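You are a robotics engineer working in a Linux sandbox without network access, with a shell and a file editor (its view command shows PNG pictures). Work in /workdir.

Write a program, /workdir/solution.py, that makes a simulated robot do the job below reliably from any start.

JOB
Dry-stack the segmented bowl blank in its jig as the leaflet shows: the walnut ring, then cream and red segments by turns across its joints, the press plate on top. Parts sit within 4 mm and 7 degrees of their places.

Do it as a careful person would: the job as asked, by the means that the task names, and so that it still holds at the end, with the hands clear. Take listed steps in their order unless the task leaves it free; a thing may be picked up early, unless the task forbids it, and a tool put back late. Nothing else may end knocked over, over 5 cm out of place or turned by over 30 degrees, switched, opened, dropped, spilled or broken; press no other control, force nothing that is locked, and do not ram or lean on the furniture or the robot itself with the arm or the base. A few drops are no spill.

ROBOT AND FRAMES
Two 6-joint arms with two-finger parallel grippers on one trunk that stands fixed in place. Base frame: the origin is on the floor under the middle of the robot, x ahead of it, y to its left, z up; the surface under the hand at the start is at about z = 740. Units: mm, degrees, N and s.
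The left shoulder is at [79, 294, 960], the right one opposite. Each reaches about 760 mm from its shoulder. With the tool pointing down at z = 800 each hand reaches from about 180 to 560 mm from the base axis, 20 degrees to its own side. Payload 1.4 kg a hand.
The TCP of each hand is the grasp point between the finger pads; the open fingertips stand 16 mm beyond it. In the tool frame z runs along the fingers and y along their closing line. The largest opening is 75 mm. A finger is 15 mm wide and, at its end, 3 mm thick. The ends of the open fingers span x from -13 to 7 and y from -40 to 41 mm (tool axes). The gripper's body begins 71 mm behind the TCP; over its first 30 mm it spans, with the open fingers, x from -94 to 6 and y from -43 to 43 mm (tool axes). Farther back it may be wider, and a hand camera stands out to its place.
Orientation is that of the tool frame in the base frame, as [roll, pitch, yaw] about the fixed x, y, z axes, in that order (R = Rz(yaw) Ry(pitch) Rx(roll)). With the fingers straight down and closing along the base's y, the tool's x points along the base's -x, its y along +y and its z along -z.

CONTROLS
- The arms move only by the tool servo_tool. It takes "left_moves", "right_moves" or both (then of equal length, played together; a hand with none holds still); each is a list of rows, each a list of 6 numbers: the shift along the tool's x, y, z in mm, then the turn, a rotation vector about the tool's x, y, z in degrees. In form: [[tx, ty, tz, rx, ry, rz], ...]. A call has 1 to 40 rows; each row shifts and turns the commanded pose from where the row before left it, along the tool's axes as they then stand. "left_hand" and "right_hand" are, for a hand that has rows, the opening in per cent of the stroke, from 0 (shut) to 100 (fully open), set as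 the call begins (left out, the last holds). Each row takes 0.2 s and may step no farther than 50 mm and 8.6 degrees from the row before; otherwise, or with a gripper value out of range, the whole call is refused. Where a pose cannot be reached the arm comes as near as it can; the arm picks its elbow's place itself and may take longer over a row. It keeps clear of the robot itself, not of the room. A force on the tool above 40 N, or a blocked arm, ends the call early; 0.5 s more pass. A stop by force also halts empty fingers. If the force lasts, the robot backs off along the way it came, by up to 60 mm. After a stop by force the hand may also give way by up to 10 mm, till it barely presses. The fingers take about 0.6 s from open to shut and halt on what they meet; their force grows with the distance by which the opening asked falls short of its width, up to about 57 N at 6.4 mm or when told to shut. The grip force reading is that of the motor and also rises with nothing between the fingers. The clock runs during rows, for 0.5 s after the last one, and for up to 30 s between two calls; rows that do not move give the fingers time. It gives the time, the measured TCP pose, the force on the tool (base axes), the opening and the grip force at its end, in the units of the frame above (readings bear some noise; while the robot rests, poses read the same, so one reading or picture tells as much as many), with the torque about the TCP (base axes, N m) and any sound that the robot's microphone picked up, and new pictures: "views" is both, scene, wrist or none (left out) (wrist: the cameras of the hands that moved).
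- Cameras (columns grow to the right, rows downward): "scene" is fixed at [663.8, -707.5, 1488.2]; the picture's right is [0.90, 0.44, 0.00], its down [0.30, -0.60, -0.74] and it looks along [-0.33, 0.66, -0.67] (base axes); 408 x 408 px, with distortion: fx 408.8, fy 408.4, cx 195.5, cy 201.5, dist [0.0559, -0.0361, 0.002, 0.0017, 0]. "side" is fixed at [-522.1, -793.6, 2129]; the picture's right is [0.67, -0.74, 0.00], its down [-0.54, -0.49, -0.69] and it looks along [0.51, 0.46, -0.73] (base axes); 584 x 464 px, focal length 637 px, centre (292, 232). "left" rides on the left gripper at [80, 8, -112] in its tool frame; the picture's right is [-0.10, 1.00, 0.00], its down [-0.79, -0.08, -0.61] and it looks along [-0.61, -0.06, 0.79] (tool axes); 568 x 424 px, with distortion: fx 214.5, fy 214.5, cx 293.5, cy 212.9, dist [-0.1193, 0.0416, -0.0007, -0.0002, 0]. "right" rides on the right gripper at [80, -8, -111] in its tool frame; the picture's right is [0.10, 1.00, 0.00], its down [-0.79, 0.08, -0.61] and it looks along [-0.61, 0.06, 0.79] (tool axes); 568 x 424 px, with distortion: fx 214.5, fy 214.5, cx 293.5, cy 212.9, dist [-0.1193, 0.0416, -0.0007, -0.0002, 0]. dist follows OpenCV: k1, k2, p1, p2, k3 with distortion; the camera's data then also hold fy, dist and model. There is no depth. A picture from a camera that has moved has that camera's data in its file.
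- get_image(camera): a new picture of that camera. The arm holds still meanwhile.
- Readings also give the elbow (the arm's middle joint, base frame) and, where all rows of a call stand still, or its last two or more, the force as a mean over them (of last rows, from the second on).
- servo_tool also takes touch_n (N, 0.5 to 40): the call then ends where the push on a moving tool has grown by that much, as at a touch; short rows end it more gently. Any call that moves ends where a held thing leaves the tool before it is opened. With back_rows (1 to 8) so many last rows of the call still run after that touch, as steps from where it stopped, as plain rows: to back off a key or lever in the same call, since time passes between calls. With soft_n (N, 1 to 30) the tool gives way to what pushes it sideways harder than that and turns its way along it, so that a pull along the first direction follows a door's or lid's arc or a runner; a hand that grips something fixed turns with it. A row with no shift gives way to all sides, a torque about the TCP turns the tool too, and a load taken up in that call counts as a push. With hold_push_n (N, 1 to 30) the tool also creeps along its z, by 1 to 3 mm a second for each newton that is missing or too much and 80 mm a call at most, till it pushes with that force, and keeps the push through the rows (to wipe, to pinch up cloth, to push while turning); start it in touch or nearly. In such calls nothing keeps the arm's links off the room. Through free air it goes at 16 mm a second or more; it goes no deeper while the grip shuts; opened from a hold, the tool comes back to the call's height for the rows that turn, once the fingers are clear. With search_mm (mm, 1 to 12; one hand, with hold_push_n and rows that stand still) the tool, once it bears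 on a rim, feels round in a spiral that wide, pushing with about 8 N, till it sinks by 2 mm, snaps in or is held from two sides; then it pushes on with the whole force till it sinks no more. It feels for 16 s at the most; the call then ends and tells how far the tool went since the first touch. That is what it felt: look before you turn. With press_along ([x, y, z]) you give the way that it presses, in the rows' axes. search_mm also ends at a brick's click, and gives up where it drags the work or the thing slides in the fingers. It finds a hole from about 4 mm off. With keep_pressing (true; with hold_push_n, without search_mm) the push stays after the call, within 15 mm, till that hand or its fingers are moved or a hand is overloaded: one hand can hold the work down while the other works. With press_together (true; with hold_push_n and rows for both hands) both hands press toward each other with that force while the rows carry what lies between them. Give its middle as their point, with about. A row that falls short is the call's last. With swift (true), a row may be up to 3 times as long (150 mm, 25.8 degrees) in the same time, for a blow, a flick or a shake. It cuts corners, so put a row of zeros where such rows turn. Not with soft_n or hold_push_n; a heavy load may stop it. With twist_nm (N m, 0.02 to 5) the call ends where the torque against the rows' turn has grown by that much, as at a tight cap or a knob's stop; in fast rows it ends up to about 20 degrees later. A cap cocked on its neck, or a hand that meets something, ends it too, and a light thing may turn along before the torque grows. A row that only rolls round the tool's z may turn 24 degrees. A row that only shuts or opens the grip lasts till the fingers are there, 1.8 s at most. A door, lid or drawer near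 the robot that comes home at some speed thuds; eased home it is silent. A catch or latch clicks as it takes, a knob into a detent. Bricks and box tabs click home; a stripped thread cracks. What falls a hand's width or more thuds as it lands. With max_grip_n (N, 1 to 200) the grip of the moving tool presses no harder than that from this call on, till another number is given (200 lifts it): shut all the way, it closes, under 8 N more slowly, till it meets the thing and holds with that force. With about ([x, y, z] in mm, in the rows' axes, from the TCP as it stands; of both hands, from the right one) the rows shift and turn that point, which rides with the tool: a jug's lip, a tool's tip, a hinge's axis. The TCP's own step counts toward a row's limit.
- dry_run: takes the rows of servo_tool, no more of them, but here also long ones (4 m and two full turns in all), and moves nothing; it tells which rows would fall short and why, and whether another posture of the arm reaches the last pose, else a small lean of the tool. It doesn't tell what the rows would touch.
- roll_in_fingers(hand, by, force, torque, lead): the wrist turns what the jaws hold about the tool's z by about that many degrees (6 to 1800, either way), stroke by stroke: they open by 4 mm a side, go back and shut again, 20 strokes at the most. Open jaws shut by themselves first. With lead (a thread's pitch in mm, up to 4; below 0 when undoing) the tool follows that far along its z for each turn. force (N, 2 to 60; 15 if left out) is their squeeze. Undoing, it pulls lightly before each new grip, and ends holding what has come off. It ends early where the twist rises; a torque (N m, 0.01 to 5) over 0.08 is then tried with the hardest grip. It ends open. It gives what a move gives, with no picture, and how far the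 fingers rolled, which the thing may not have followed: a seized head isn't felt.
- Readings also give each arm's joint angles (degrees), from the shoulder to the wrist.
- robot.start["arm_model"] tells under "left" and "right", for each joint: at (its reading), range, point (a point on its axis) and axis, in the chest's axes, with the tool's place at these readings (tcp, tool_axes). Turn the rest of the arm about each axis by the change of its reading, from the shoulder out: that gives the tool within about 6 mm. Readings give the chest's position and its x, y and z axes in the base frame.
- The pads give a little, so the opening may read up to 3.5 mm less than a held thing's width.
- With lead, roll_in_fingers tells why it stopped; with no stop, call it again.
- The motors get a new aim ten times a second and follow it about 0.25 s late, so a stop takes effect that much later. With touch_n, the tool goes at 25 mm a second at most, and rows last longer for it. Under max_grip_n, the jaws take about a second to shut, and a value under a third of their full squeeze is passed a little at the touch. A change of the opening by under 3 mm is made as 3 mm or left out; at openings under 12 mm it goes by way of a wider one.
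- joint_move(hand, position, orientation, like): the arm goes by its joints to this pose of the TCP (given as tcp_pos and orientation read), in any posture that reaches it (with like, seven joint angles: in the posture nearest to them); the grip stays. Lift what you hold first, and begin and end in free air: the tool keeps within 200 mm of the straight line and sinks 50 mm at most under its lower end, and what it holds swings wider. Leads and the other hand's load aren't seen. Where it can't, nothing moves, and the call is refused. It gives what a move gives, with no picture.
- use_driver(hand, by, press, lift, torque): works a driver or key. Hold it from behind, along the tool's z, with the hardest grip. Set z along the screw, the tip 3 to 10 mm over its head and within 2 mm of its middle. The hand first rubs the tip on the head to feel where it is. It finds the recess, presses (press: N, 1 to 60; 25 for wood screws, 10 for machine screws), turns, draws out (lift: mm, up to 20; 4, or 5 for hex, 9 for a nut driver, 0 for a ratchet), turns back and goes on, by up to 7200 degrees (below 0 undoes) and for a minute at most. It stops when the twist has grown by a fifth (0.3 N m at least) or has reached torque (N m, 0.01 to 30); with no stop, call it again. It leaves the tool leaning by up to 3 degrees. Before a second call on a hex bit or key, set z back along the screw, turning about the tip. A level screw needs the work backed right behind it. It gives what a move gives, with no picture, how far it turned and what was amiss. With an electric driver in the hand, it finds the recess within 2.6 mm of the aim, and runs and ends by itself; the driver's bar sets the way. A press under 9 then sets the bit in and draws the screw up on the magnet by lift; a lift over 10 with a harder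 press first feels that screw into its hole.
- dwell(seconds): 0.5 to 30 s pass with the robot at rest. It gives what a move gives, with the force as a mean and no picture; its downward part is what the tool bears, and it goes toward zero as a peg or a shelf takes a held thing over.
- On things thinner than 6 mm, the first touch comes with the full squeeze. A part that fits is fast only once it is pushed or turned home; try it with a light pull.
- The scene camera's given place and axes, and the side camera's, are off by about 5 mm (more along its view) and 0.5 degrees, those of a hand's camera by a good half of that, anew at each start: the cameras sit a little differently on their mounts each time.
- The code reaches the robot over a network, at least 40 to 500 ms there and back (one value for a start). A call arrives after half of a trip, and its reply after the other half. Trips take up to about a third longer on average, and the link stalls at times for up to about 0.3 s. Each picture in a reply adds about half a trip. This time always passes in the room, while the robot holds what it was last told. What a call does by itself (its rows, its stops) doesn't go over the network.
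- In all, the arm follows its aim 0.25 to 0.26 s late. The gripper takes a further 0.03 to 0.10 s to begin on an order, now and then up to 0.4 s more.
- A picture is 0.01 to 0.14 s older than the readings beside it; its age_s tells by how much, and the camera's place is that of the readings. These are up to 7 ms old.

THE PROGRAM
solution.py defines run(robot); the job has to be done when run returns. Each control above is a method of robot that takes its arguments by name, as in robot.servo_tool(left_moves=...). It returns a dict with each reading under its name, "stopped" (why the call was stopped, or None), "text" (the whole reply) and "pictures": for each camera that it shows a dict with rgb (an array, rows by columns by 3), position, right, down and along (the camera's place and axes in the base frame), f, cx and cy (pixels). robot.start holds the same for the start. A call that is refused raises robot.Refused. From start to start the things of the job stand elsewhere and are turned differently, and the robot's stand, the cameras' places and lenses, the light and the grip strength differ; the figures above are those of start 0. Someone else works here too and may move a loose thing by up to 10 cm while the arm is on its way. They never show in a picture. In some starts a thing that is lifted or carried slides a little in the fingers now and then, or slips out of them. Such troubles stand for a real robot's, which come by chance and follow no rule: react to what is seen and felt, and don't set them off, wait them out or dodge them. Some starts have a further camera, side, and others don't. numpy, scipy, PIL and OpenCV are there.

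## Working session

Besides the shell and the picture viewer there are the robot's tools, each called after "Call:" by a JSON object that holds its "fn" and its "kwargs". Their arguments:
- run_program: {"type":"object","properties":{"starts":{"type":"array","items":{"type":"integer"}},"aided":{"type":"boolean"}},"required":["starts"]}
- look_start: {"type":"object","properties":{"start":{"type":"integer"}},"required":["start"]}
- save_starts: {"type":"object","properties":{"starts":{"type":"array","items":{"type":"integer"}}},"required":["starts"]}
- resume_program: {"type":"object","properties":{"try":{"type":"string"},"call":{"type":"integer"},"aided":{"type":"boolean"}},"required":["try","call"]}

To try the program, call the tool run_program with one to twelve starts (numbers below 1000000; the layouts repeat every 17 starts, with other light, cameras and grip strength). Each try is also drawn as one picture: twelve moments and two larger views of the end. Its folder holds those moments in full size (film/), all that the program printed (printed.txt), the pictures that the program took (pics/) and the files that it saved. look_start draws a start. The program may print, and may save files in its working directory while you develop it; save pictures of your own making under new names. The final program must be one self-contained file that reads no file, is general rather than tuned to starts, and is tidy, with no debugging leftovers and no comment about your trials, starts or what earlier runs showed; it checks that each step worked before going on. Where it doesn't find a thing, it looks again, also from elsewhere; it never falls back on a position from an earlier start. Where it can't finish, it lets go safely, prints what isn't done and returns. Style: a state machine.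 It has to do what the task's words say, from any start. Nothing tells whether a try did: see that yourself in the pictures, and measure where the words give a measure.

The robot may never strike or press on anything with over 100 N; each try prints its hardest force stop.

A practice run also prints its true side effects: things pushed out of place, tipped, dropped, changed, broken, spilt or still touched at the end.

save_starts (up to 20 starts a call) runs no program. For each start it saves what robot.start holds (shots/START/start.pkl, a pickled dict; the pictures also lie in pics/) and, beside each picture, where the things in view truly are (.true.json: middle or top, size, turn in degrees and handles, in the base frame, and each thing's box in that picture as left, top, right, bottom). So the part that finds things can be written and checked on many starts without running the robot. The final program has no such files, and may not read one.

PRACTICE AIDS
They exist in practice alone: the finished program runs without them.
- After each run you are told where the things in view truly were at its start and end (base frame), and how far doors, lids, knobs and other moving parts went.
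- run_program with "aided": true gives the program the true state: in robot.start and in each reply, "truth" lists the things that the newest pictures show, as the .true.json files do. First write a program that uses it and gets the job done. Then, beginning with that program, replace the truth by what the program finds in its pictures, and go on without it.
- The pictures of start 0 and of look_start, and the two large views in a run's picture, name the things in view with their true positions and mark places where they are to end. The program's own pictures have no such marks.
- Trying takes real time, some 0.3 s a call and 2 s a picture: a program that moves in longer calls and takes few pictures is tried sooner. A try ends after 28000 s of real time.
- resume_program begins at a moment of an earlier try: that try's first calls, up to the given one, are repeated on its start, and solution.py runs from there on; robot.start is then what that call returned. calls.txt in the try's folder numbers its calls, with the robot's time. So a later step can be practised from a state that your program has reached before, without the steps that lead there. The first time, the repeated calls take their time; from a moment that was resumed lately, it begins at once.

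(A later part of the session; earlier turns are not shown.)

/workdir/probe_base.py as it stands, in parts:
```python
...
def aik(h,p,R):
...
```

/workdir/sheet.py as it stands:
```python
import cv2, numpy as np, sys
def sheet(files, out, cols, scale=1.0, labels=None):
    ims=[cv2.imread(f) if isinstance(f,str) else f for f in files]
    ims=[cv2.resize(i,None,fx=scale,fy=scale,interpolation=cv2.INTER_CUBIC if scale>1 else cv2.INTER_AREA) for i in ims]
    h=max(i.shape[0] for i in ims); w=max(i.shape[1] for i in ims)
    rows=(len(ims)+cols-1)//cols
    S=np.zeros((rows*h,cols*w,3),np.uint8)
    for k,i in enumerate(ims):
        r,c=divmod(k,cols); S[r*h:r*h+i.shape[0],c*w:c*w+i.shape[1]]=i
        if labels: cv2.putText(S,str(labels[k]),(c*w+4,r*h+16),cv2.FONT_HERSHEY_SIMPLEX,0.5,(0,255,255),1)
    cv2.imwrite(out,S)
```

Call:
{"fn": "run_program", "kwargs": {"starts": [1,4,10,11,13,14,9,7], "aided": true}}

```text
start 1: the program ran to its end; ended at 115 s after 29 calls; force stops 0; side effects: none; picture: runs/008_start1/film.png
truly, at the start (base frame, mm): ring jig middle [401.0, 99.0, 779.0], turned 15.0 degrees; walnut segment middle [210.0, 308.0, 752.0], turned -108.0 degrees; walnut segment middle [266.0, 390.0, 758.0], turned -78.0 degrees; walnut segment middle [278.0, 513.0, 758.0], turned -176.0 degrees; walnut segment middle [341.0, 298.0, 758.0], turned -93.0 degrees; walnut segment middle [339.0, 388.0, 758.0], turned -86.0 degrees; walnut segment middle [373.0, 481.0, 758.0], turned 91.0 degrees; walnut segment middle [396.0, 327.0, 758.0], turned -67.0 degrees; walnut segment middle [459.0, 338.0, 758.0], turned -44.0 degrees; maple segment middle [295.0, -139.0, 758.0], turned 96.0 degrees; padauk segment middle [256.0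, -215.0, 758.0], turned 27.0 degrees; maple segment middle [359.0, -106.0, 758.0], turned -84.0 degrees; padauk segment middle [354.0, -182.0, 758.0], turned 127.0 degrees; maple segment middle [423.0, -106.0, 758.0], turned -96.0 degrees; padauk segment middle [428.0, -182.0, 758.0], turned 36.0 degrees; maple segment middle [500.0, -68.0, 758.0], turned -92.0 degrees
truly, at the end (base frame, mm): ring jig middle [401.0, 99.0, 779.0], turned 15.0 degrees; walnut segment middle [210.0, 308.0, 752.0], turned -108.0 degrees; walnut segment middle [266.0, 390.0, 758.0], turned -78.0 degrees; walnut segment middle [278.0, 513.0, 758.0], turned -176.0 degrees; walnut segment middle [341.0, 298.0, 758.0], turned -93.0 degrees; walnut segment middle [339.0, 388.0, 758.0], turned -86.0 degrees; walnut segment middle [373.0, 481.0, 758.0], turned 91.0 degrees; walnut segment middle [396.0, 327.0, 758.0], turned -67.0 degrees; walnut segment middle [459.0, 338.0, 758.0], turned -44.0 degrees; maple segment middle [295.0, -139.0, 758.0], turned 96.0 degrees; padauk segment middle [256.0, -215.0, 758.0], turned 27.0 degrees; maple segment middle [359.0, -106.0, 758.0], turned -84.0 degrees; padauk segment middle [354.0, -182.0, 758.0], turned 127.0 degrees; maple segment middle [423.0, -106.0, 758.0], turned -96.0 degrees; padauk segment middle [428.0, -182.0, 758.0], turned 36.0 degrees; maple segment middle [500.0, -68.0, 758.0], turned -92.0 degrees

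start 4: the program ran to its end; ended at 114 s after 29 calls; force stops 0; side effects: none; picture: runs/008_start4/film.png
truly, at the start (base frame, mm): ring jig middle [398.0, 107.0, 779.0], turned 135.0 degrees; walnut segment middle [274.0, 305.0, 758.0], turned -90.0 degrees; walnut segment middle [276.0, 395.0, 758.0], turned -96.0 degrees; walnut segment middle [273.0, 499.0, 758.0], turned -174.0 degrees; walnut segment middle [334.0, 304.0, 758.0], turned -95.0 degrees; walnut segment middle [336.0, 394.0, 758.0], turned -88.0 degrees; walnut segment middle [353.0, 473.0, 758.0], turned -37.0 degrees; walnut segment middle [414.0, 291.0, 758.0], turned -68.0 degrees; walnut segment middle [489.0, 280.0, 758.0], turned -142.0 degrees; maple segment middle [224.0, -112.0, 756.0], turned -109.0 degrees; padauk segment middle [259.0, -292.0, 755.0], turned 120.0 degrees; maple segment middle [340.0, -68.0, 758.0], turned -9.0 degrees; padauk segment middle [340.0, -151.0, 758.0], turned 78.0 degrees; maple segment middle [409.0, -104.0, 758.0], turned -90.0 degrees; padauk segment middle [412.0, -173.0, 758.0], turned 171.0 degrees; maple segment middle [472.0, -98.0, 758.0], turned -89.0 degrees
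truly, at the end (base frame, mm): ring jig middle [327.0, 107.0, 779.0], turned 133.0 degrees; walnut segment middle [274.0, 305.0, 758.0], turned -90.0 degrees; walnut segment middle [276.0, 395.0, 758.0], turned -96.0 degrees; walnut segment middle [273.0, 499.0, 758.0], turned -174.0 degrees; walnut segment middle [334.0, 304.0, 758.0], turned -95.0 degrees; walnut segment middle [336.0, 394.0, 758.0], turned -88.0 degrees; walnut segment middle [353.0, 473.0, 758.0], turned -37.0 degrees; walnut segment middle [414.0, 291.0, 758.0], turned -68.0 degrees; walnut segment middle [489.0, 280.0, 758.0], turned -142.0 degrees; maple segment middle [224.0, -112.0, 756.0], turned -109.0 degrees; padauk segment middle [259.0, -292.0, 755.0], turned 120.0 degrees; maple segment middle [340.0, -68.0, 758.0], turned -9.0 degrees; padauk segment middle [340.0, -151.0, 758.0], turned 78.0 degrees; maple segment middle [409.0, -104.0, 758.0], turned -90.0 degrees; padauk segment middle [412.0, -173.0, 758.0], turned 171.0 degrees; maple segment middle [472.0, -98.0, 758.0], turned -89.0 degrees

start 10: the program ran to its end; ended at 122 s after 29 calls; force stops 0; side effects: none; picture: runs/008_start10/film.png
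truly, at the start (base frame, mm): ring jig middle [452.0, 3.0, 779.0], turned 104.0 degrees; walnut segment middle [299.0, 167.0, 754.0], turned -162.0 degrees; walnut segment middle [352.0, 300.0, 758.0], turned 55.0 degrees; walnut segment middle [312.0, 404.0, 758.0], turned -83.0 degrees; walnut segment middle [388.0, 230.0, 758.0], turned -89.0 degrees; walnut segment middle [402.0, 334.0, 758.0], turned -78.0 degrees; walnut segment middle [375.0, 461.0, 758.0], turned 157.0 degrees; walnut segment middle [452.0, 236.0, 758.0], turned -81.0 degrees; walnut segment middle [557.0, 215.0, 758.0], turned -105.0 degrees; maple segment middle [325.0, -221.0, 758.0], turned -156.0 degrees; padauk segment middle [317.0, -384.0, 753.0], turned 171.0 degrees; maple segment middle [409.0, -206.0, 758.0], turned -84.0 degrees; padauk segment middle [409.0, -310.0, 758.0], turned -90.0 degrees; maple segment middle [473.0, -206.0, 758.0], turned -96.0 degrees; padauk segment middle [441.0, -412.0, 749.0], turned 74.0 degrees; maple segment middle [554.0, -246.0, 758.0], turned -69.0 degrees
truly, at the end (base frame, mm): ring jig middle [452.0, 3.0, 779.0], turned 104.0 degrees; walnut segment middle [299.0, 167.0, 754.0], turned -162.0 degrees; walnut segment middle [352.0, 300.0, 758.0], turned 55.0 degrees; walnut segment middle [312.0, 404.0, 758.0], turned -83.0 degrees; walnut segment middle [388.0, 230.0, 758.0], turned -89.0 degrees; walnut segment middle [402.0, 334.0, 758.0], turned -78.0 degrees; walnut segment middle [375.0, 461.0, 758.0], turned 157.0 degrees; walnut segment middle [452.0, 236.0, 758.0], turned -81.0 degrees; walnut segment middle [557.0, 215.0, 758.0], turned -105.0 degrees; maple segment middle [325.0, -221.0, 758.0], turned -156.0 degrees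; padauk segment middle [317.0, -384.0, 753.0], turned 171.0 degrees; maple segment middle [409.0, -206.0, 758.0], turned -84.0 degrees; padauk segment middle [409.0, -310.0, 758.0], turned -90.0 degrees; maple segment middle [473.0, -206.0, 758.0], turned -96.0 degrees; padauk segment middle [441.0, -412.0, 749.0], turned 74.0 degrees; maple segment middle [554.0, -246.0, 758.0], turned -69.0 degrees

start 11: the program ran to its end; ended at 120 s after 29 calls; force stops 0; side effects: none; picture: runs/008_start11/film.png
truly, at the start (base frame, mm): ring jig middle [408.0, 129.0, 779.0], turned 95.0 degrees; walnut segment middle [308.0, 330.0, 758.0], turned 85.0 degrees; walnut segment middle [331.0, 442.0, 758.0], turned -97.0 degrees; walnut segment middle [332.0, 593.0, 756.0], turned -49.0 degrees; walnut segment middle [387.0, 350.0, 758.0], turned -96.0 degrees; walnut segment middle [391.0, 440.0, 758.0], turned -89.0 degrees; walnut segment middle [395.0, 530.0, 758.0], turned -95.0 degrees; walnut segment middle [444.0, 357.0, 758.0], turned 39.0 degrees; walnut segment middle [517.0, 344.0, 758.0], turned -94.0 degrees; maple segment middle [330.0, -48.0, 758.0], turned -84.0 degrees; padauk segment middle [262.0, -105.0, 753.0], turned -78.0 degrees; maple segment middle [394.0, -47.0, 758.0], turned -83.0 degrees; padauk segment middle [394.0, -134.0, 758.0], turned -27.0 degrees; maple segment middle [458.0, -45.0, 758.0], turned -95.0 degrees; padauk segment middle [462.0, -198.0, 758.0], turned 165.0 degrees; maple segment middle [527.0, -69.0, 758.0], turned 152.0 degrees
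truly, at the end (base frame, mm): ring jig middle [408.0, 129.0, 779.0], turned 95.0 degrees; walnut segment middle [308.0, 330.0, 758.0], turned 85.0 degrees; walnut segment middle [331.0, 442.0, 758.0], turned -97.0 degrees; walnut segment middle [332.0, 593.0, 756.0], turned -49.0 degrees; walnut segment middle [387.0, 350.0, 758.0], turned -96.0 degrees; walnut segment middle [391.0, 440.0, 758.0], turned -89.0 degrees; walnut segment middle [395.0, 530.0, 758.0], turned -95.0 degrees; walnut segment middle [444.0, 357.0, 758.0], turned 39.0 degrees; walnut segment middle [517.0, 344.0, 758.0], turned -94.0 degrees; maple segment middle [330.0, -48.0, 758.0], turned -84.0 degrees; padauk segment middle [262.0, -105.0, 753.0], turned -78.0 degrees; maple segment middle [394.0, -47.0, 758.0], turned -83.0 degrees; padauk segment middle [394.0, -134.0, 758.0], turned -27.0 degrees; maple segment middle [458.0, -45.0, 758.0], turned -95.0 degrees; padauk segment middle [462.0, -198.0, 758.0], turned 165.0 degrees; maple segment middle [527.0, -69.0, 758.0], turned 152.0 degrees

start 13: the program ran to its end; ended at 116 s after 29 calls; force stops 0; side effects: none; picture: runs/008_start13/film.png
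truly, at the start (base frame, mm): ring jig middle [504.0, 32.0, 779.0], turned -78.0 degrees; walnut segment middle [347.0, 233.0, 758.0], turned -48.0 degrees; walnut segment middle [377.0, 375.0, 758.0], turned -96.0 degrees; walnut segment middle [374.0, 440.0, 758.0], turned -95.0 degrees; walnut segment middle [415.0, 229.0, 758.0], turned 36.0 degrees; walnut segment middle [422.0, 343.0, 758.0], turned -94.0 degrees; walnut segment middle [435.0, 423.0, 758.0], turned 83.0 degrees; walnut segment middle [475.0, 245.0, 758.0], turned -93.0 degrees; walnut segment middle [547.0, 212.0, 758.0], turned -69.0 degrees; maple segment middle [369.0, -232.0, 758.0], turned -63.0 degrees; padauk segment middle [354.0, -309.0, 758.0], turned 158.0 degrees; maple segment middle [459.0, -206.0, 758.0], turned -84.0 degrees; padauk segment middle [469.0, -279.0, 758.0], turned -131.0 degrees; maple segment middle [523.0, -206.0, 758.0], turned -96.0 degrees; padauk segment middle [465.0, -413.0, 749.0], turned -68.0 degrees; maple segment middle [587.0, -206.0, 758.0], turned -95.0 degrees
truly, at the end (base frame, mm): ring jig middle [570.0, 34.0, 779.0], turned -79.0 degrees; walnut segment middle [347.0, 233.0, 758.0], turned -48.0 degrees; walnut segment middle [377.0, 375.0, 758.0], turned -96.0 degrees; walnut segment middle [374.0, 440.0, 758.0], turned -95.0 degrees; walnut segment middle [415.0, 229.0, 758.0], turned 36.0 degrees; walnut segment middle [422.0, 343.0, 758.0], turned -94.0 degrees; walnut segment middle [435.0, 423.0, 758.0], turned 83.0 degrees; walnut segment middle [475.0, 245.0, 758.0], turned -93.0 degrees; walnut segment middle [547.0, 212.0, 758.0], turned -69.0 degrees; maple segment middle [369.0, -232.0, 758.0], turned -63.0 degrees;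 padauk segment middle [354.0, -309.0, 758.0], turned 158.0 degrees; maple segment middle [459.0, -206.0, 758.0], turned -84.0 degrees; padauk segment middle [469.0, -279.0, 758.0], turned -131.0 degrees; maple segment middle [523.0, -206.0, 758.0], turned -96.0 degrees; padauk segment middle [465.0, -413.0, 749.0], turned -68.0 degrees; maple segment middle [587.0, -206.0, 758.0], turned -95.0 degrees

start 14: the program ran to its end; ended at 114 s after 29 calls; force stops 0; side effects: none; picture: runs/008_start14/film.png
truly, at the start (base frame, mm): ring jig middle [450.0, 73.0, 779.0], turned -74.0 degrees; walnut segment middle [312.0, 297.0, 758.0], turned -180.0 degrees; walnut segment middle [330.0, 344.0, 758.0], turned 176.0 degrees; walnut segment middle [329.0, 419.0, 758.0], turned -112.0 degrees; walnut segment middle [364.0, 226.0, 758.0], turned 173.0 degrees; walnut segment middle [398.0, 354.0, 758.0], turned -85.0 degrees; walnut segment middle [395.0, 444.0, 758.0], turned -91.0 degrees; walnut segment middle [467.0, 267.0, 758.0], turned -84.0 degrees; walnut segment middle [531.0, 269.0, 758.0], turned -90.0 degrees; maple segment middle [280.0, -188.0, 758.0], turned 95.0 degrees; padauk segment middle [289.0, -351.0, 755.0], turned -152.0 degrees; maple segment middle [397.0, -149.0, 758.0], turned -94.0 degrees; padauk segment middle [403.0, -333.0, 758.0], turned 166.0 degrees; maple segment middle [456.0, -170.0, 758.0], turned -93.0 degrees; padauk segment middle [461.0, -274.0, 758.0], turned -86.0 degrees; maple segment middle [520.0, -167.0, 758.0], turned -92.0 degrees
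truly, at the end (base frame, mm): ring jig middle [450.0, 73.0, 779.0], turned -74.0 degrees; walnut segment middle [312.0, 297.0, 758.0], turned -180.0 degrees; walnut segment middle [330.0, 344.0, 758.0], turned 176.0 degrees; walnut segment middle [329.0, 419.0, 758.0], turned -112.0 degrees; walnut segment middle [364.0, 226.0, 758.0], turned 173.0 degrees; walnut segment middle [398.0, 354.0, 758.0], turned -85.0 degrees; walnut segment middle [395.0, 444.0, 758.0], turned -91.0 degrees; walnut segment middle [467.0, 267.0, 758.0], turned -84.0 degrees; walnut segment middle [531.0, 269.0, 758.0], turned -90.0 degrees; maple segment middle [280.0, -188.0, 758.0], turned 95.0 degrees; padauk segment middle [289.0, -351.0, 755.0], turned -152.0 degrees; maple segment middle [397.0, -149.0, 758.0], turned -94.0 degrees; padauk segment middle [403.0, -333.0, 758.0], turned 166.0 degrees; maple segment middle [456.0, -170.0, 758.0], turned -93.0 degrees; padauk segment middle [461.0, -274.0, 758.0], turned -86.0 degrees; maple segment middle [520.0, -167.0, 758.0], turned -92.0 degrees

start 9: the program ran to its end; ended at 111 s after 28 calls; force stops 0; side effects: none; picture: runs/008_start9/film.png
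truly, at the start (base frame, mm): ring jig middle [316.0, 142.0, 779.0], turned 67.0 degrees; walnut segment middle [193.0, 368.0, 758.0], turned -151.0 degrees; walnut segment middle [230.0, 448.0, 758.0], turned -95.0 degrees; walnut segment middle [214.0, 509.0, 758.0], turned -171.0 degrees; walnut segment middle [290.0, 358.0, 758.0], turned -94.0 degrees; walnut segment middle [290.0, 448.0, 758.0], turned -87.0 degrees; walnut segment middle [294.0, 559.0, 758.0], turned 79.0 degrees; walnut segment middle [335.0, 399.0, 758.0], turned 108.0 degrees; walnut segment middle [396.0, 401.0, 758.0], turned -33.0 degrees; maple segment middle [198.0, -111.0, 758.0], turned -99.0 degrees; padauk segment middle [184.0, -198.0, 756.0], turned 34.0 degrees; maple segment middle [301.0, -53.0, 758.0], turned -82.0 degrees; padauk segment middle [318.0, -194.0, 758.0], turned -97.0 degrees; maple segment middle [365.0, -51.0, 758.0], turned -94.0 degrees; padauk segment middle [369.0, -155.0, 758.0], turned -87.0 degrees; maple segment middle [431.0, -31.0, 758.0], turned -127.0 degrees
truly, at the end (base frame, mm): ring jig middle [316.0, 142.0, 779.0], turned 67.0 degrees; walnut segment middle [193.0, 368.0, 758.0], turned -151.0 degrees; walnut segment middle [230.0, 448.0, 758.0], turned -95.0 degrees; walnut segment middle [214.0, 509.0, 758.0], turned -171.0 degrees; walnut segment middle [290.0, 358.0, 758.0], turned -94.0 degrees; walnut segment middle [290.0, 448.0, 758.0], turned -87.0 degrees; walnut segment middle [294.0, 559.0, 758.0], turned 79.0 degrees; walnut segment middle [335.0, 399.0, 758.0], turned 108.0 degrees; walnut segment middle [396.0, 401.0, 758.0], turned -33.0 degrees; maple segment middle [198.0, -111.0, 758.0], turned -99.0 degrees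; padauk segment middle [184.0, -198.0, 756.0], turned 34.0 degrees; maple segment middle [301.0, -53.0, 758.0], turned -82.0 degrees; padauk segment middle [318.0, -194.0, 758.0], turned -97.0 degrees; maple segment middle [365.0, -51.0, 758.0], turned -94.0 degrees; padauk segment middle [369.0, -155.0, 758.0], turned -87.0 degrees; maple segment middle [431.0, -31.0, 758.0], turned -127.0 degrees

start 7: the program ran to its end; ended at 133 s after 29 calls; force stops 0; side effects: none; picture: runs/008_start7/film.png
truly, at the start (base frame, mm): ring jig middle [456.0, 138.0, 779.0], turned -45.0 degrees; walnut segment middle [278.0, 368.0, 758.0], turned -142.0 degrees; walnut segment middle [318.0, 436.0, 758.0], turned -153.0 degrees; walnut segment middle [316.0, 541.0, 758.0], turned -87.0 degrees; walnut segment middle [351.0, 353.0, 758.0], turned -28.0 degrees; walnut segment middle [377.0, 451.0, 758.0], turned -86.0 degrees; walnut segment middle [391.0, 591.0, 758.0], turned -154.0 degrees; walnut segment middle [416.0, 375.0, 758.0], turned -21.0 degrees; walnut segment middle [517.0, 334.0, 758.0], turned -4.0 degrees; maple segment middle [345.0, -56.0, 758.0], turned -85.0 degrees; padauk segment middle [300.0, -226.0, 755.0], turned -153.0 degrees; maple segment middle [409.0, -56.0, 758.0], turned -84.0 degrees; padauk segment middle [399.0, -195.0, 758.0], turned -111.0 degrees; maple segment middle [473.0, -56.0, 758.0], turned -96.0 degrees; padauk segment middle [511.0, -164.0, 758.0], turned 144.0 degrees; maple segment middle [545.0, -28.0, 758.0], turned 48.0 degrees
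truly, at the end (base frame, mm): ring jig middle [456.0, 138.0, 779.0], turned -45.0 degrees; walnut segment middle [278.0, 368.0, 758.0], turned -142.0 degrees; walnut segment middle [318.0, 436.0, 758.0], turned -153.0 degrees; walnut segment middle [316.0, 541.0, 758.0], turned -87.0 degrees; walnut segment middle [351.0, 353.0, 758.0], turned -28.0 degrees; walnut segment middle [377.0, 451.0, 758.0], turned -86.0 degrees; walnut segment middle [391.0, 591.0, 758.0], turned -154.0 degrees; walnut segment middle [416.0, 375.0, 758.0], turned -21.0 degrees; walnut segment middle [517.0, 334.0, 758.0], turned -4.0 degrees; maple segment middle [345.0, -56.0, 758.0], turned -85.0 degrees; padauk segment middle [300.0, -226.0, 755.0], turned -153.0 degrees; maple segment middle [409.0, -56.0, 758.0], turned -84.0 degrees; padauk segment middle [399.0, -195.0, 758.0], turned -111.0 degrees; maple segment middle [473.0, -56.0, 758.0], turned -96.0 degrees; padauk segment middle [511.0, -164.0, 758.0], turned 144.0 degrees; maple segment middle [545.0, -28.0, 758.0], turned 48.0 degrees
```

View /workdir/v/a.png

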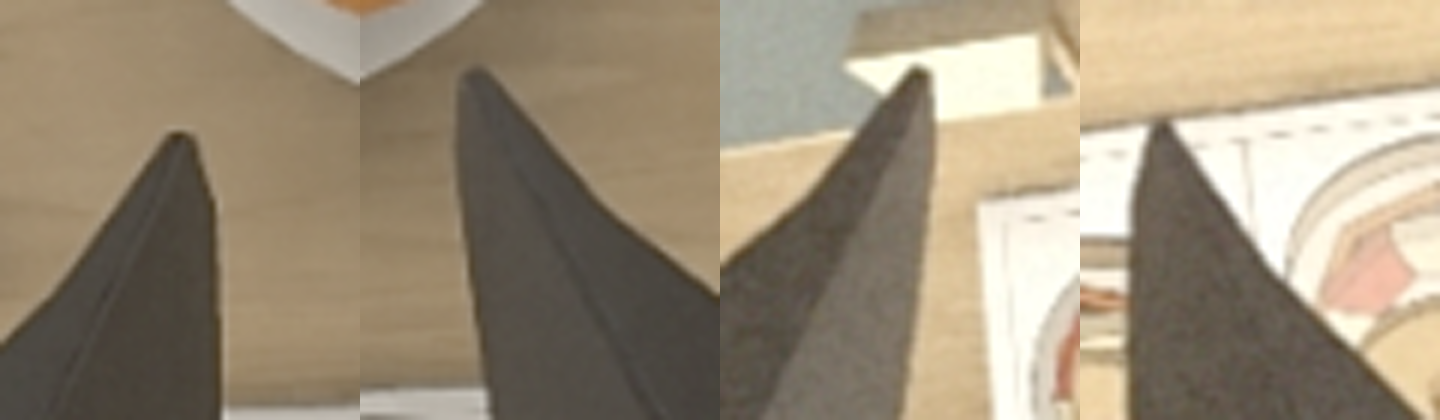

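```bash
cd /workdir
python3 -c "
from sheet import *; import pickle
for s in(4,13):
    L=pickle.load(open(f'runs/008_start{s}/log.pkl','rb'))
    print([(k,l[4]['time_s'],[t['centre'][:2] for t in l[4]['truth'] if t['name']=='ring jig']) for k,l in enumerate(L)][:6])
L=pickle.load(open(f'runs/008_start11/log.pkl','rb'))
P=[l[4]['pictures'][l[0]]['rgb'][...,::-1] for l in L if l[4]['pictures']]
print(len(P))
sheet([P[i] for i in(0,1,5,6,7,8,9,11,13,18,19,22)],'v/a.png',4,.7)
"
```

```text
[(0, 1.3, [[398.0, 107.0]]), (1, 3.7, [[398.0, 107.0]]), (2, 6.3, [[398.0, 107.0]]), (3, 11.3, [[327.0, 107.0]]), (4, 20.5, [[327.0, 107.0]]), (5, 25.6, [[327.0, 107.0]])]
[(0, 1.1, [[504.0, 32.0]]), (1, 5.7, [[504.0, 32.0]]), (2, 9.4, [[570.0, 34.0]]), (3, 14.4, [[570.0, 34.0]]), (4, 23.9, [[570.0, 34.0]]), (5, 29.1, [[570.0, 34.0]])]
24
```

View /workdir/v/a.png

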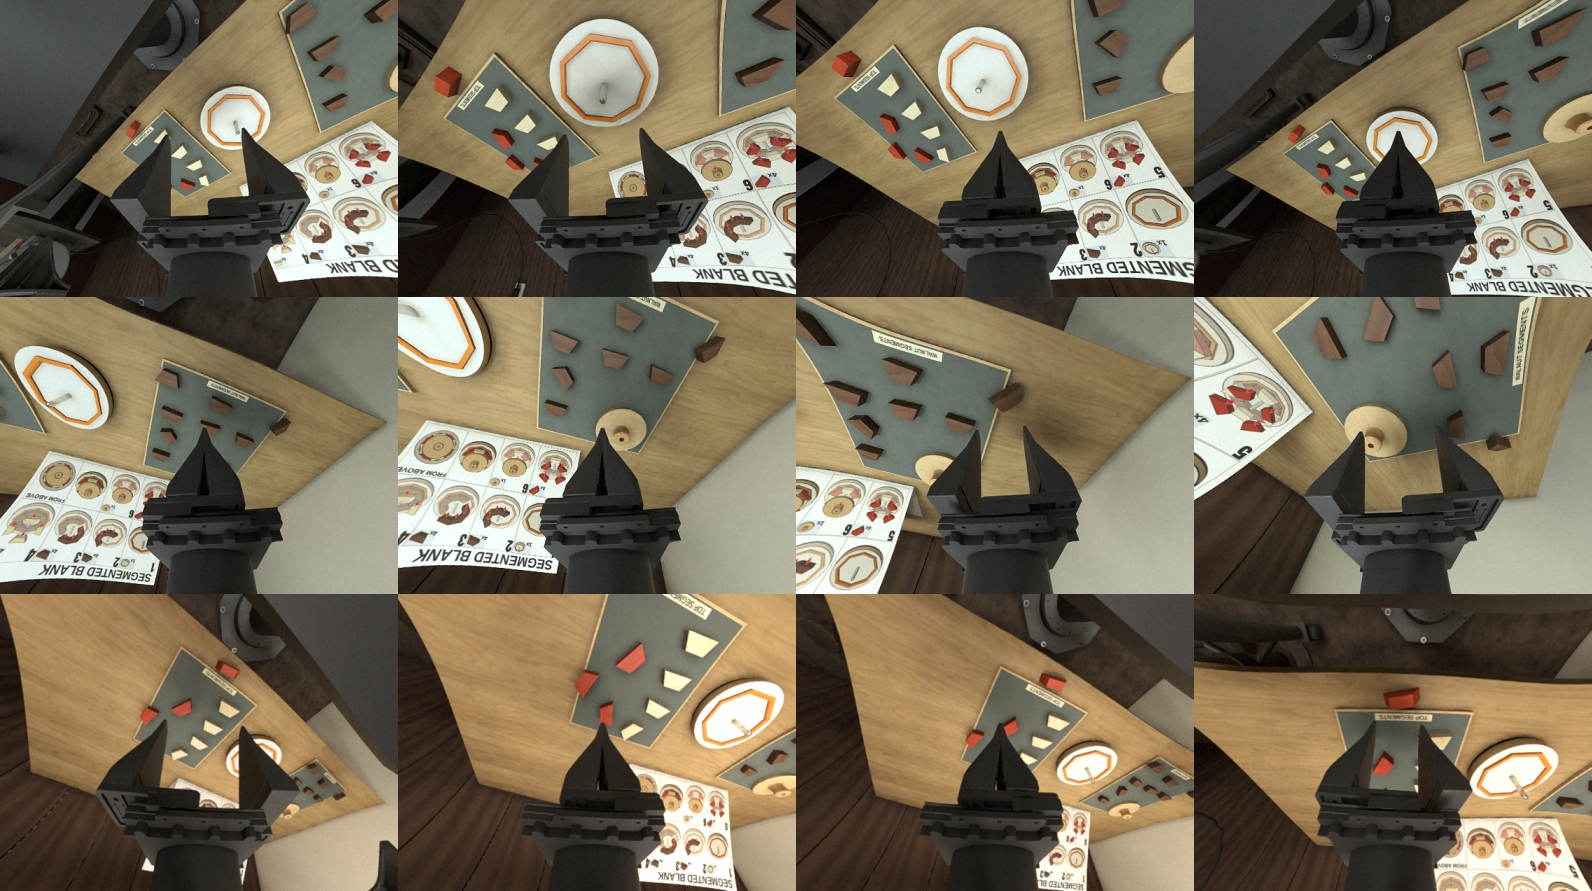

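```bash
cd /workdir && ls && cat probe_base.py && cat vis0.py
```

```text
hid0.py
jig0.py
kin0.py
pics
plot.py
probe_base.py
runs
sheet.py
shots
solution.py
start0
truth.py
v
vis0.py
import numpy as np, pickle
from scipy.spatial.transform import Rotation as Ro
np.set_printoptions(precision=2,suppress=True,linewidth=200)
LOG=[]
def rot(ax,a): return Ro.from_rotvec(np.asarray(ax,float)*np.radians(a)).as_matrix()
def q6(r,h): return np.array(r[h+'_joint angles'])[[0,1,3,4,5,6]]
def pose(r,h):
    return np.array(r[h+'_tcp_pos'],float), Ro.from_euler('xyz',r[h+'_orientation'],degrees=True).as_matrix()
def down(yaw,lean=0):
    return (Ro.from_euler('z',yaw,degrees=True)*Ro.from_euler('y',lean,degrees=True)).as_matrix()@np.diag([-1.,1,-1])
class Kin:
    def __init__(s,start,h):
        m=start['arm_model'][h]; k=[0,1,3,4,5,6]
        s.at=np.array(m['at'])[k]; s.pt=np.array(m['point'])[k]+[0,0,960]; ax=np.array(m['axis'])[k]; s.ax=ax/np.linalg.norm(ax,axis=1)[:,None]
        s.tcp=np.array(m['tcp'])+[0,0,960]; s.R=Ro.from_matrix(np.array(m['tool_axes']).T).as_matrix(); s.rng=np.array(m['range'])[k]
    def fk(s,q,full=False):
        R=np.eye(3);t=np.zeros(3);P=[];A=[]
        for i in range(6):
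            P.append(R@s.pt[i]+t);A.append(R@s.ax[i])
            r=rot(s.ax[i],q[i]-s.at[i]); t=t+R@(s.pt[i]-r@s.pt[i]); R=R@r
        p=R@s.tcp+t
        if full: return p,R@s.R,np.array(P),np.array(A)
        return p,R@s.R
    def ik(s,p,R,q):
        q=np.array(q,float)
        for it in range(80):
            pc,Rc,P,A=s.fk(q,True)
            e=np.r_[p-pc,100*Ro.from_matrix(R@Rc.T).as_rotvec()]
            if np.abs(e).max()<1e-4: break
            J=np.vstack([np.cross(A,pc-P).T,100*A.T])
            q+=np.degrees(np.linalg.solve(J.T@J+1e-2*np.eye(6),J.T@e))*min(1,30/np.linalg.norm(e))
        return q
class Arm:
    def __init__(s,robot,h):
        s.robot=robot;s.h=h;s.p,s.R=pose(robot.start,h);s.K=Kin(robot.start,h);s.q=q6(robot.start,h)
    def rec(s,r,tag):
        s.q=s.K.ik(s.p,s.R,s.q)
        pm,Rm=pose(r,s.h); qm=s.K.ik(pm,Rm,q6(r,s.h)); s.qm=qm
        print(s.h[0],tag,'qc',s.q.round(1),'q-qc',(qm-s.q).round(2),'err',(pm-s.p).round(1),'F',r[s.h+'_force'],r['stopped'],r['time_s'])
        LOG.append((s.h,tag,s.q.copy(),qm,r))
    def jm(s,p,R,tag='jm'):
        r=s.robot.joint_move(hand=s.h,position=[float(x) for x in p],orientation=[float(x) for x in Ro.from_matrix(R).as_euler('xyz',degrees=True)])
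        s.p,s.R=np.array(p,float),R; s.q=q6(r,s.h); s.rec(r,tag); return r
    def rows(s,p,R,step=40,n=1):
        p=np.array(p,float)
        rv=Ro.from_matrix(s.R.T@R).as_rotvec()
        n=int(max(n,np.ceil(np.linalg.norm(p-s.p)/step),np.ceil(np.degrees(np.linalg.norm(rv))/8)))
        rows=[];Rc=s.R
        for i in range(n):
            rows.append([*(Rc.T@(p-s.p)/n),*np.degrees(rv/n)])
            Rc=Rc@Ro.from_rotvec(rv/n).as_matrix()
        s.p,s.R=p,R
        return [[float(x) for x in r] for r in rows]
    def go(s,p,R,step=40,n=1,tag='go',hold=0,**kw):
        r=s.robot.servo_tool(**{s.h+'_moves':s.rows(p,R,step,n)+[[0]*6]*hold},**kw)
        s.rec(r,tag); return r
    def goq(s,q,**kw):
        return s.go(*s.K.fk(q),**kw)
FLIP=np.diag([-1.,1,-1])
def aik(h,p,R):
    sg=1 if h=='left' else -1
    C=np.asarray(p,float)+R@[-44,0,-166.3]-[60,300*sg,960]
    a=np.arctan2(C[1],C[0])
    M=rot([0,0,1],-np.degrees(a))@R@FLIP
    pit,rol,yaw=Ro.from_matrix(M).as_euler('YXZ')
    r=np.hypot(C[0],C[1])+74*np.sin(pit)-20; z=C[2]+74*np.cos(pit)
    l1,l2=264,np.hypot(245,60); d=np.hypot(r,z)
    if d>l1+l2-1: return None
    bend=np.arccos((d*d-l1*l1-l2*l2)/(2*l1*l2))
    q1=np.arctan2(r,z)-np.arctan2(l2*np.sin(bend),l1+l2*np.cos(bend))
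    q2=bend+np.arctan2(60,245)
    return np.degrees([-sg*a,q1,q2,pit+np.pi-q1-q2,np.pi/2+sg*rol,sg*yaw])
def okq(q): return q is not None and q[2]>35 and abs(q[3])<84 and abs(q[5])<114 and 10<q[4]<170
def goj(A,q,**kw):
    q0=A.q.copy(); n=int(max(1,np.ceil(np.abs(q-q0).max()/4))); rows=[]
    for i in range(1,n+1): rows+=A.rows(*A.K.fk(q0+(q-q0)*i/n))
    while len(rows)>36:
        A.robot.servo_tool(**{A.h+'_moves':rows[:36]}); rows=rows[36:]
    r=A.robot.servo_tool(**{A.h+'_moves':rows+[[0]*6]*3},**kw); A.q=q; A.rec(r,'goj'); return r
import numpy as np, cv2, pickle
from scipy.spatial.transform import Rotation as Ro
from scipy.ndimage import map_coordinates
from scipy.optimize import least_squares
from probe_base import *
class Cam:
    def __init__(s,pic):
        s.rgb=pic['rgb']; s.p=np.array(pic['position'],float); s.R=Ro.from_matrix(np.array([pic['right'],pic['down'],pic['along']]).T).as_matrix()
        s.fx=pic['f']; s.fy=pic.get('fy',pic['f']); s.cx=pic['cx']; s.cy=pic['cy']; s.d=np.array(pic.get('dist',np.zeros(5)),float)
    def proj(s,X,p=None,R=None):
        p=s.p if p is None else p; R=s.R if R is None else R
        c=(np.asarray(X)-p)@R; x=c[...,0]/c[...,2]; y=c[...,1]/c[...,2]; r=x*x+y*y; k1,k2,p1,p2,k3=s.d
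        g=1+r*(k1+r*(k2+r*k3))
        return np.stack([s.cx+s.fx*(x*g+2*p1*x*y+p2*(r+2*x*x)),s.cy+s.fy*(y*g+p1*(r+2*y*y)+2*p2*x*y)],-1)
def octa(ap,z,yaw,n=8,m=0.12):
    P=[];T=[];N=[]
    for k in range(8):
        a=np.radians(yaw+45*k); nn=np.array([np.cos(a),np.sin(a),0]); t=np.array([-nn[1],nn[0],0])
        for u in np.linspace(-1+2*m,1-2*m,n):
            P.append(nn*ap+t*u*ap*np.tan(np.pi/8)+[0,0,z]);T.append(t);N.append(nn)
    return np.array(P),np.array(T),np.array(N)
def circ(r,z,n=72):
    a=np.arange(n)*2*np.pi/n; N=np.c_[np.cos(a),np.sin(a),0*a]
    return N*r+[0,0,z],np.c_[-N[:,1],N[:,0],0*a],N
def draw(im,uv,s,col=(0,255,0)):
    for u in uv:
        if np.all(np.abs(u)<3000): cv2.circle(im,(int(((u[0]+.5)*s-.5)*16),int(((u[1]+.5)*s-.5)*16)),20,col,-1,cv2.LINE_AA,4)
```

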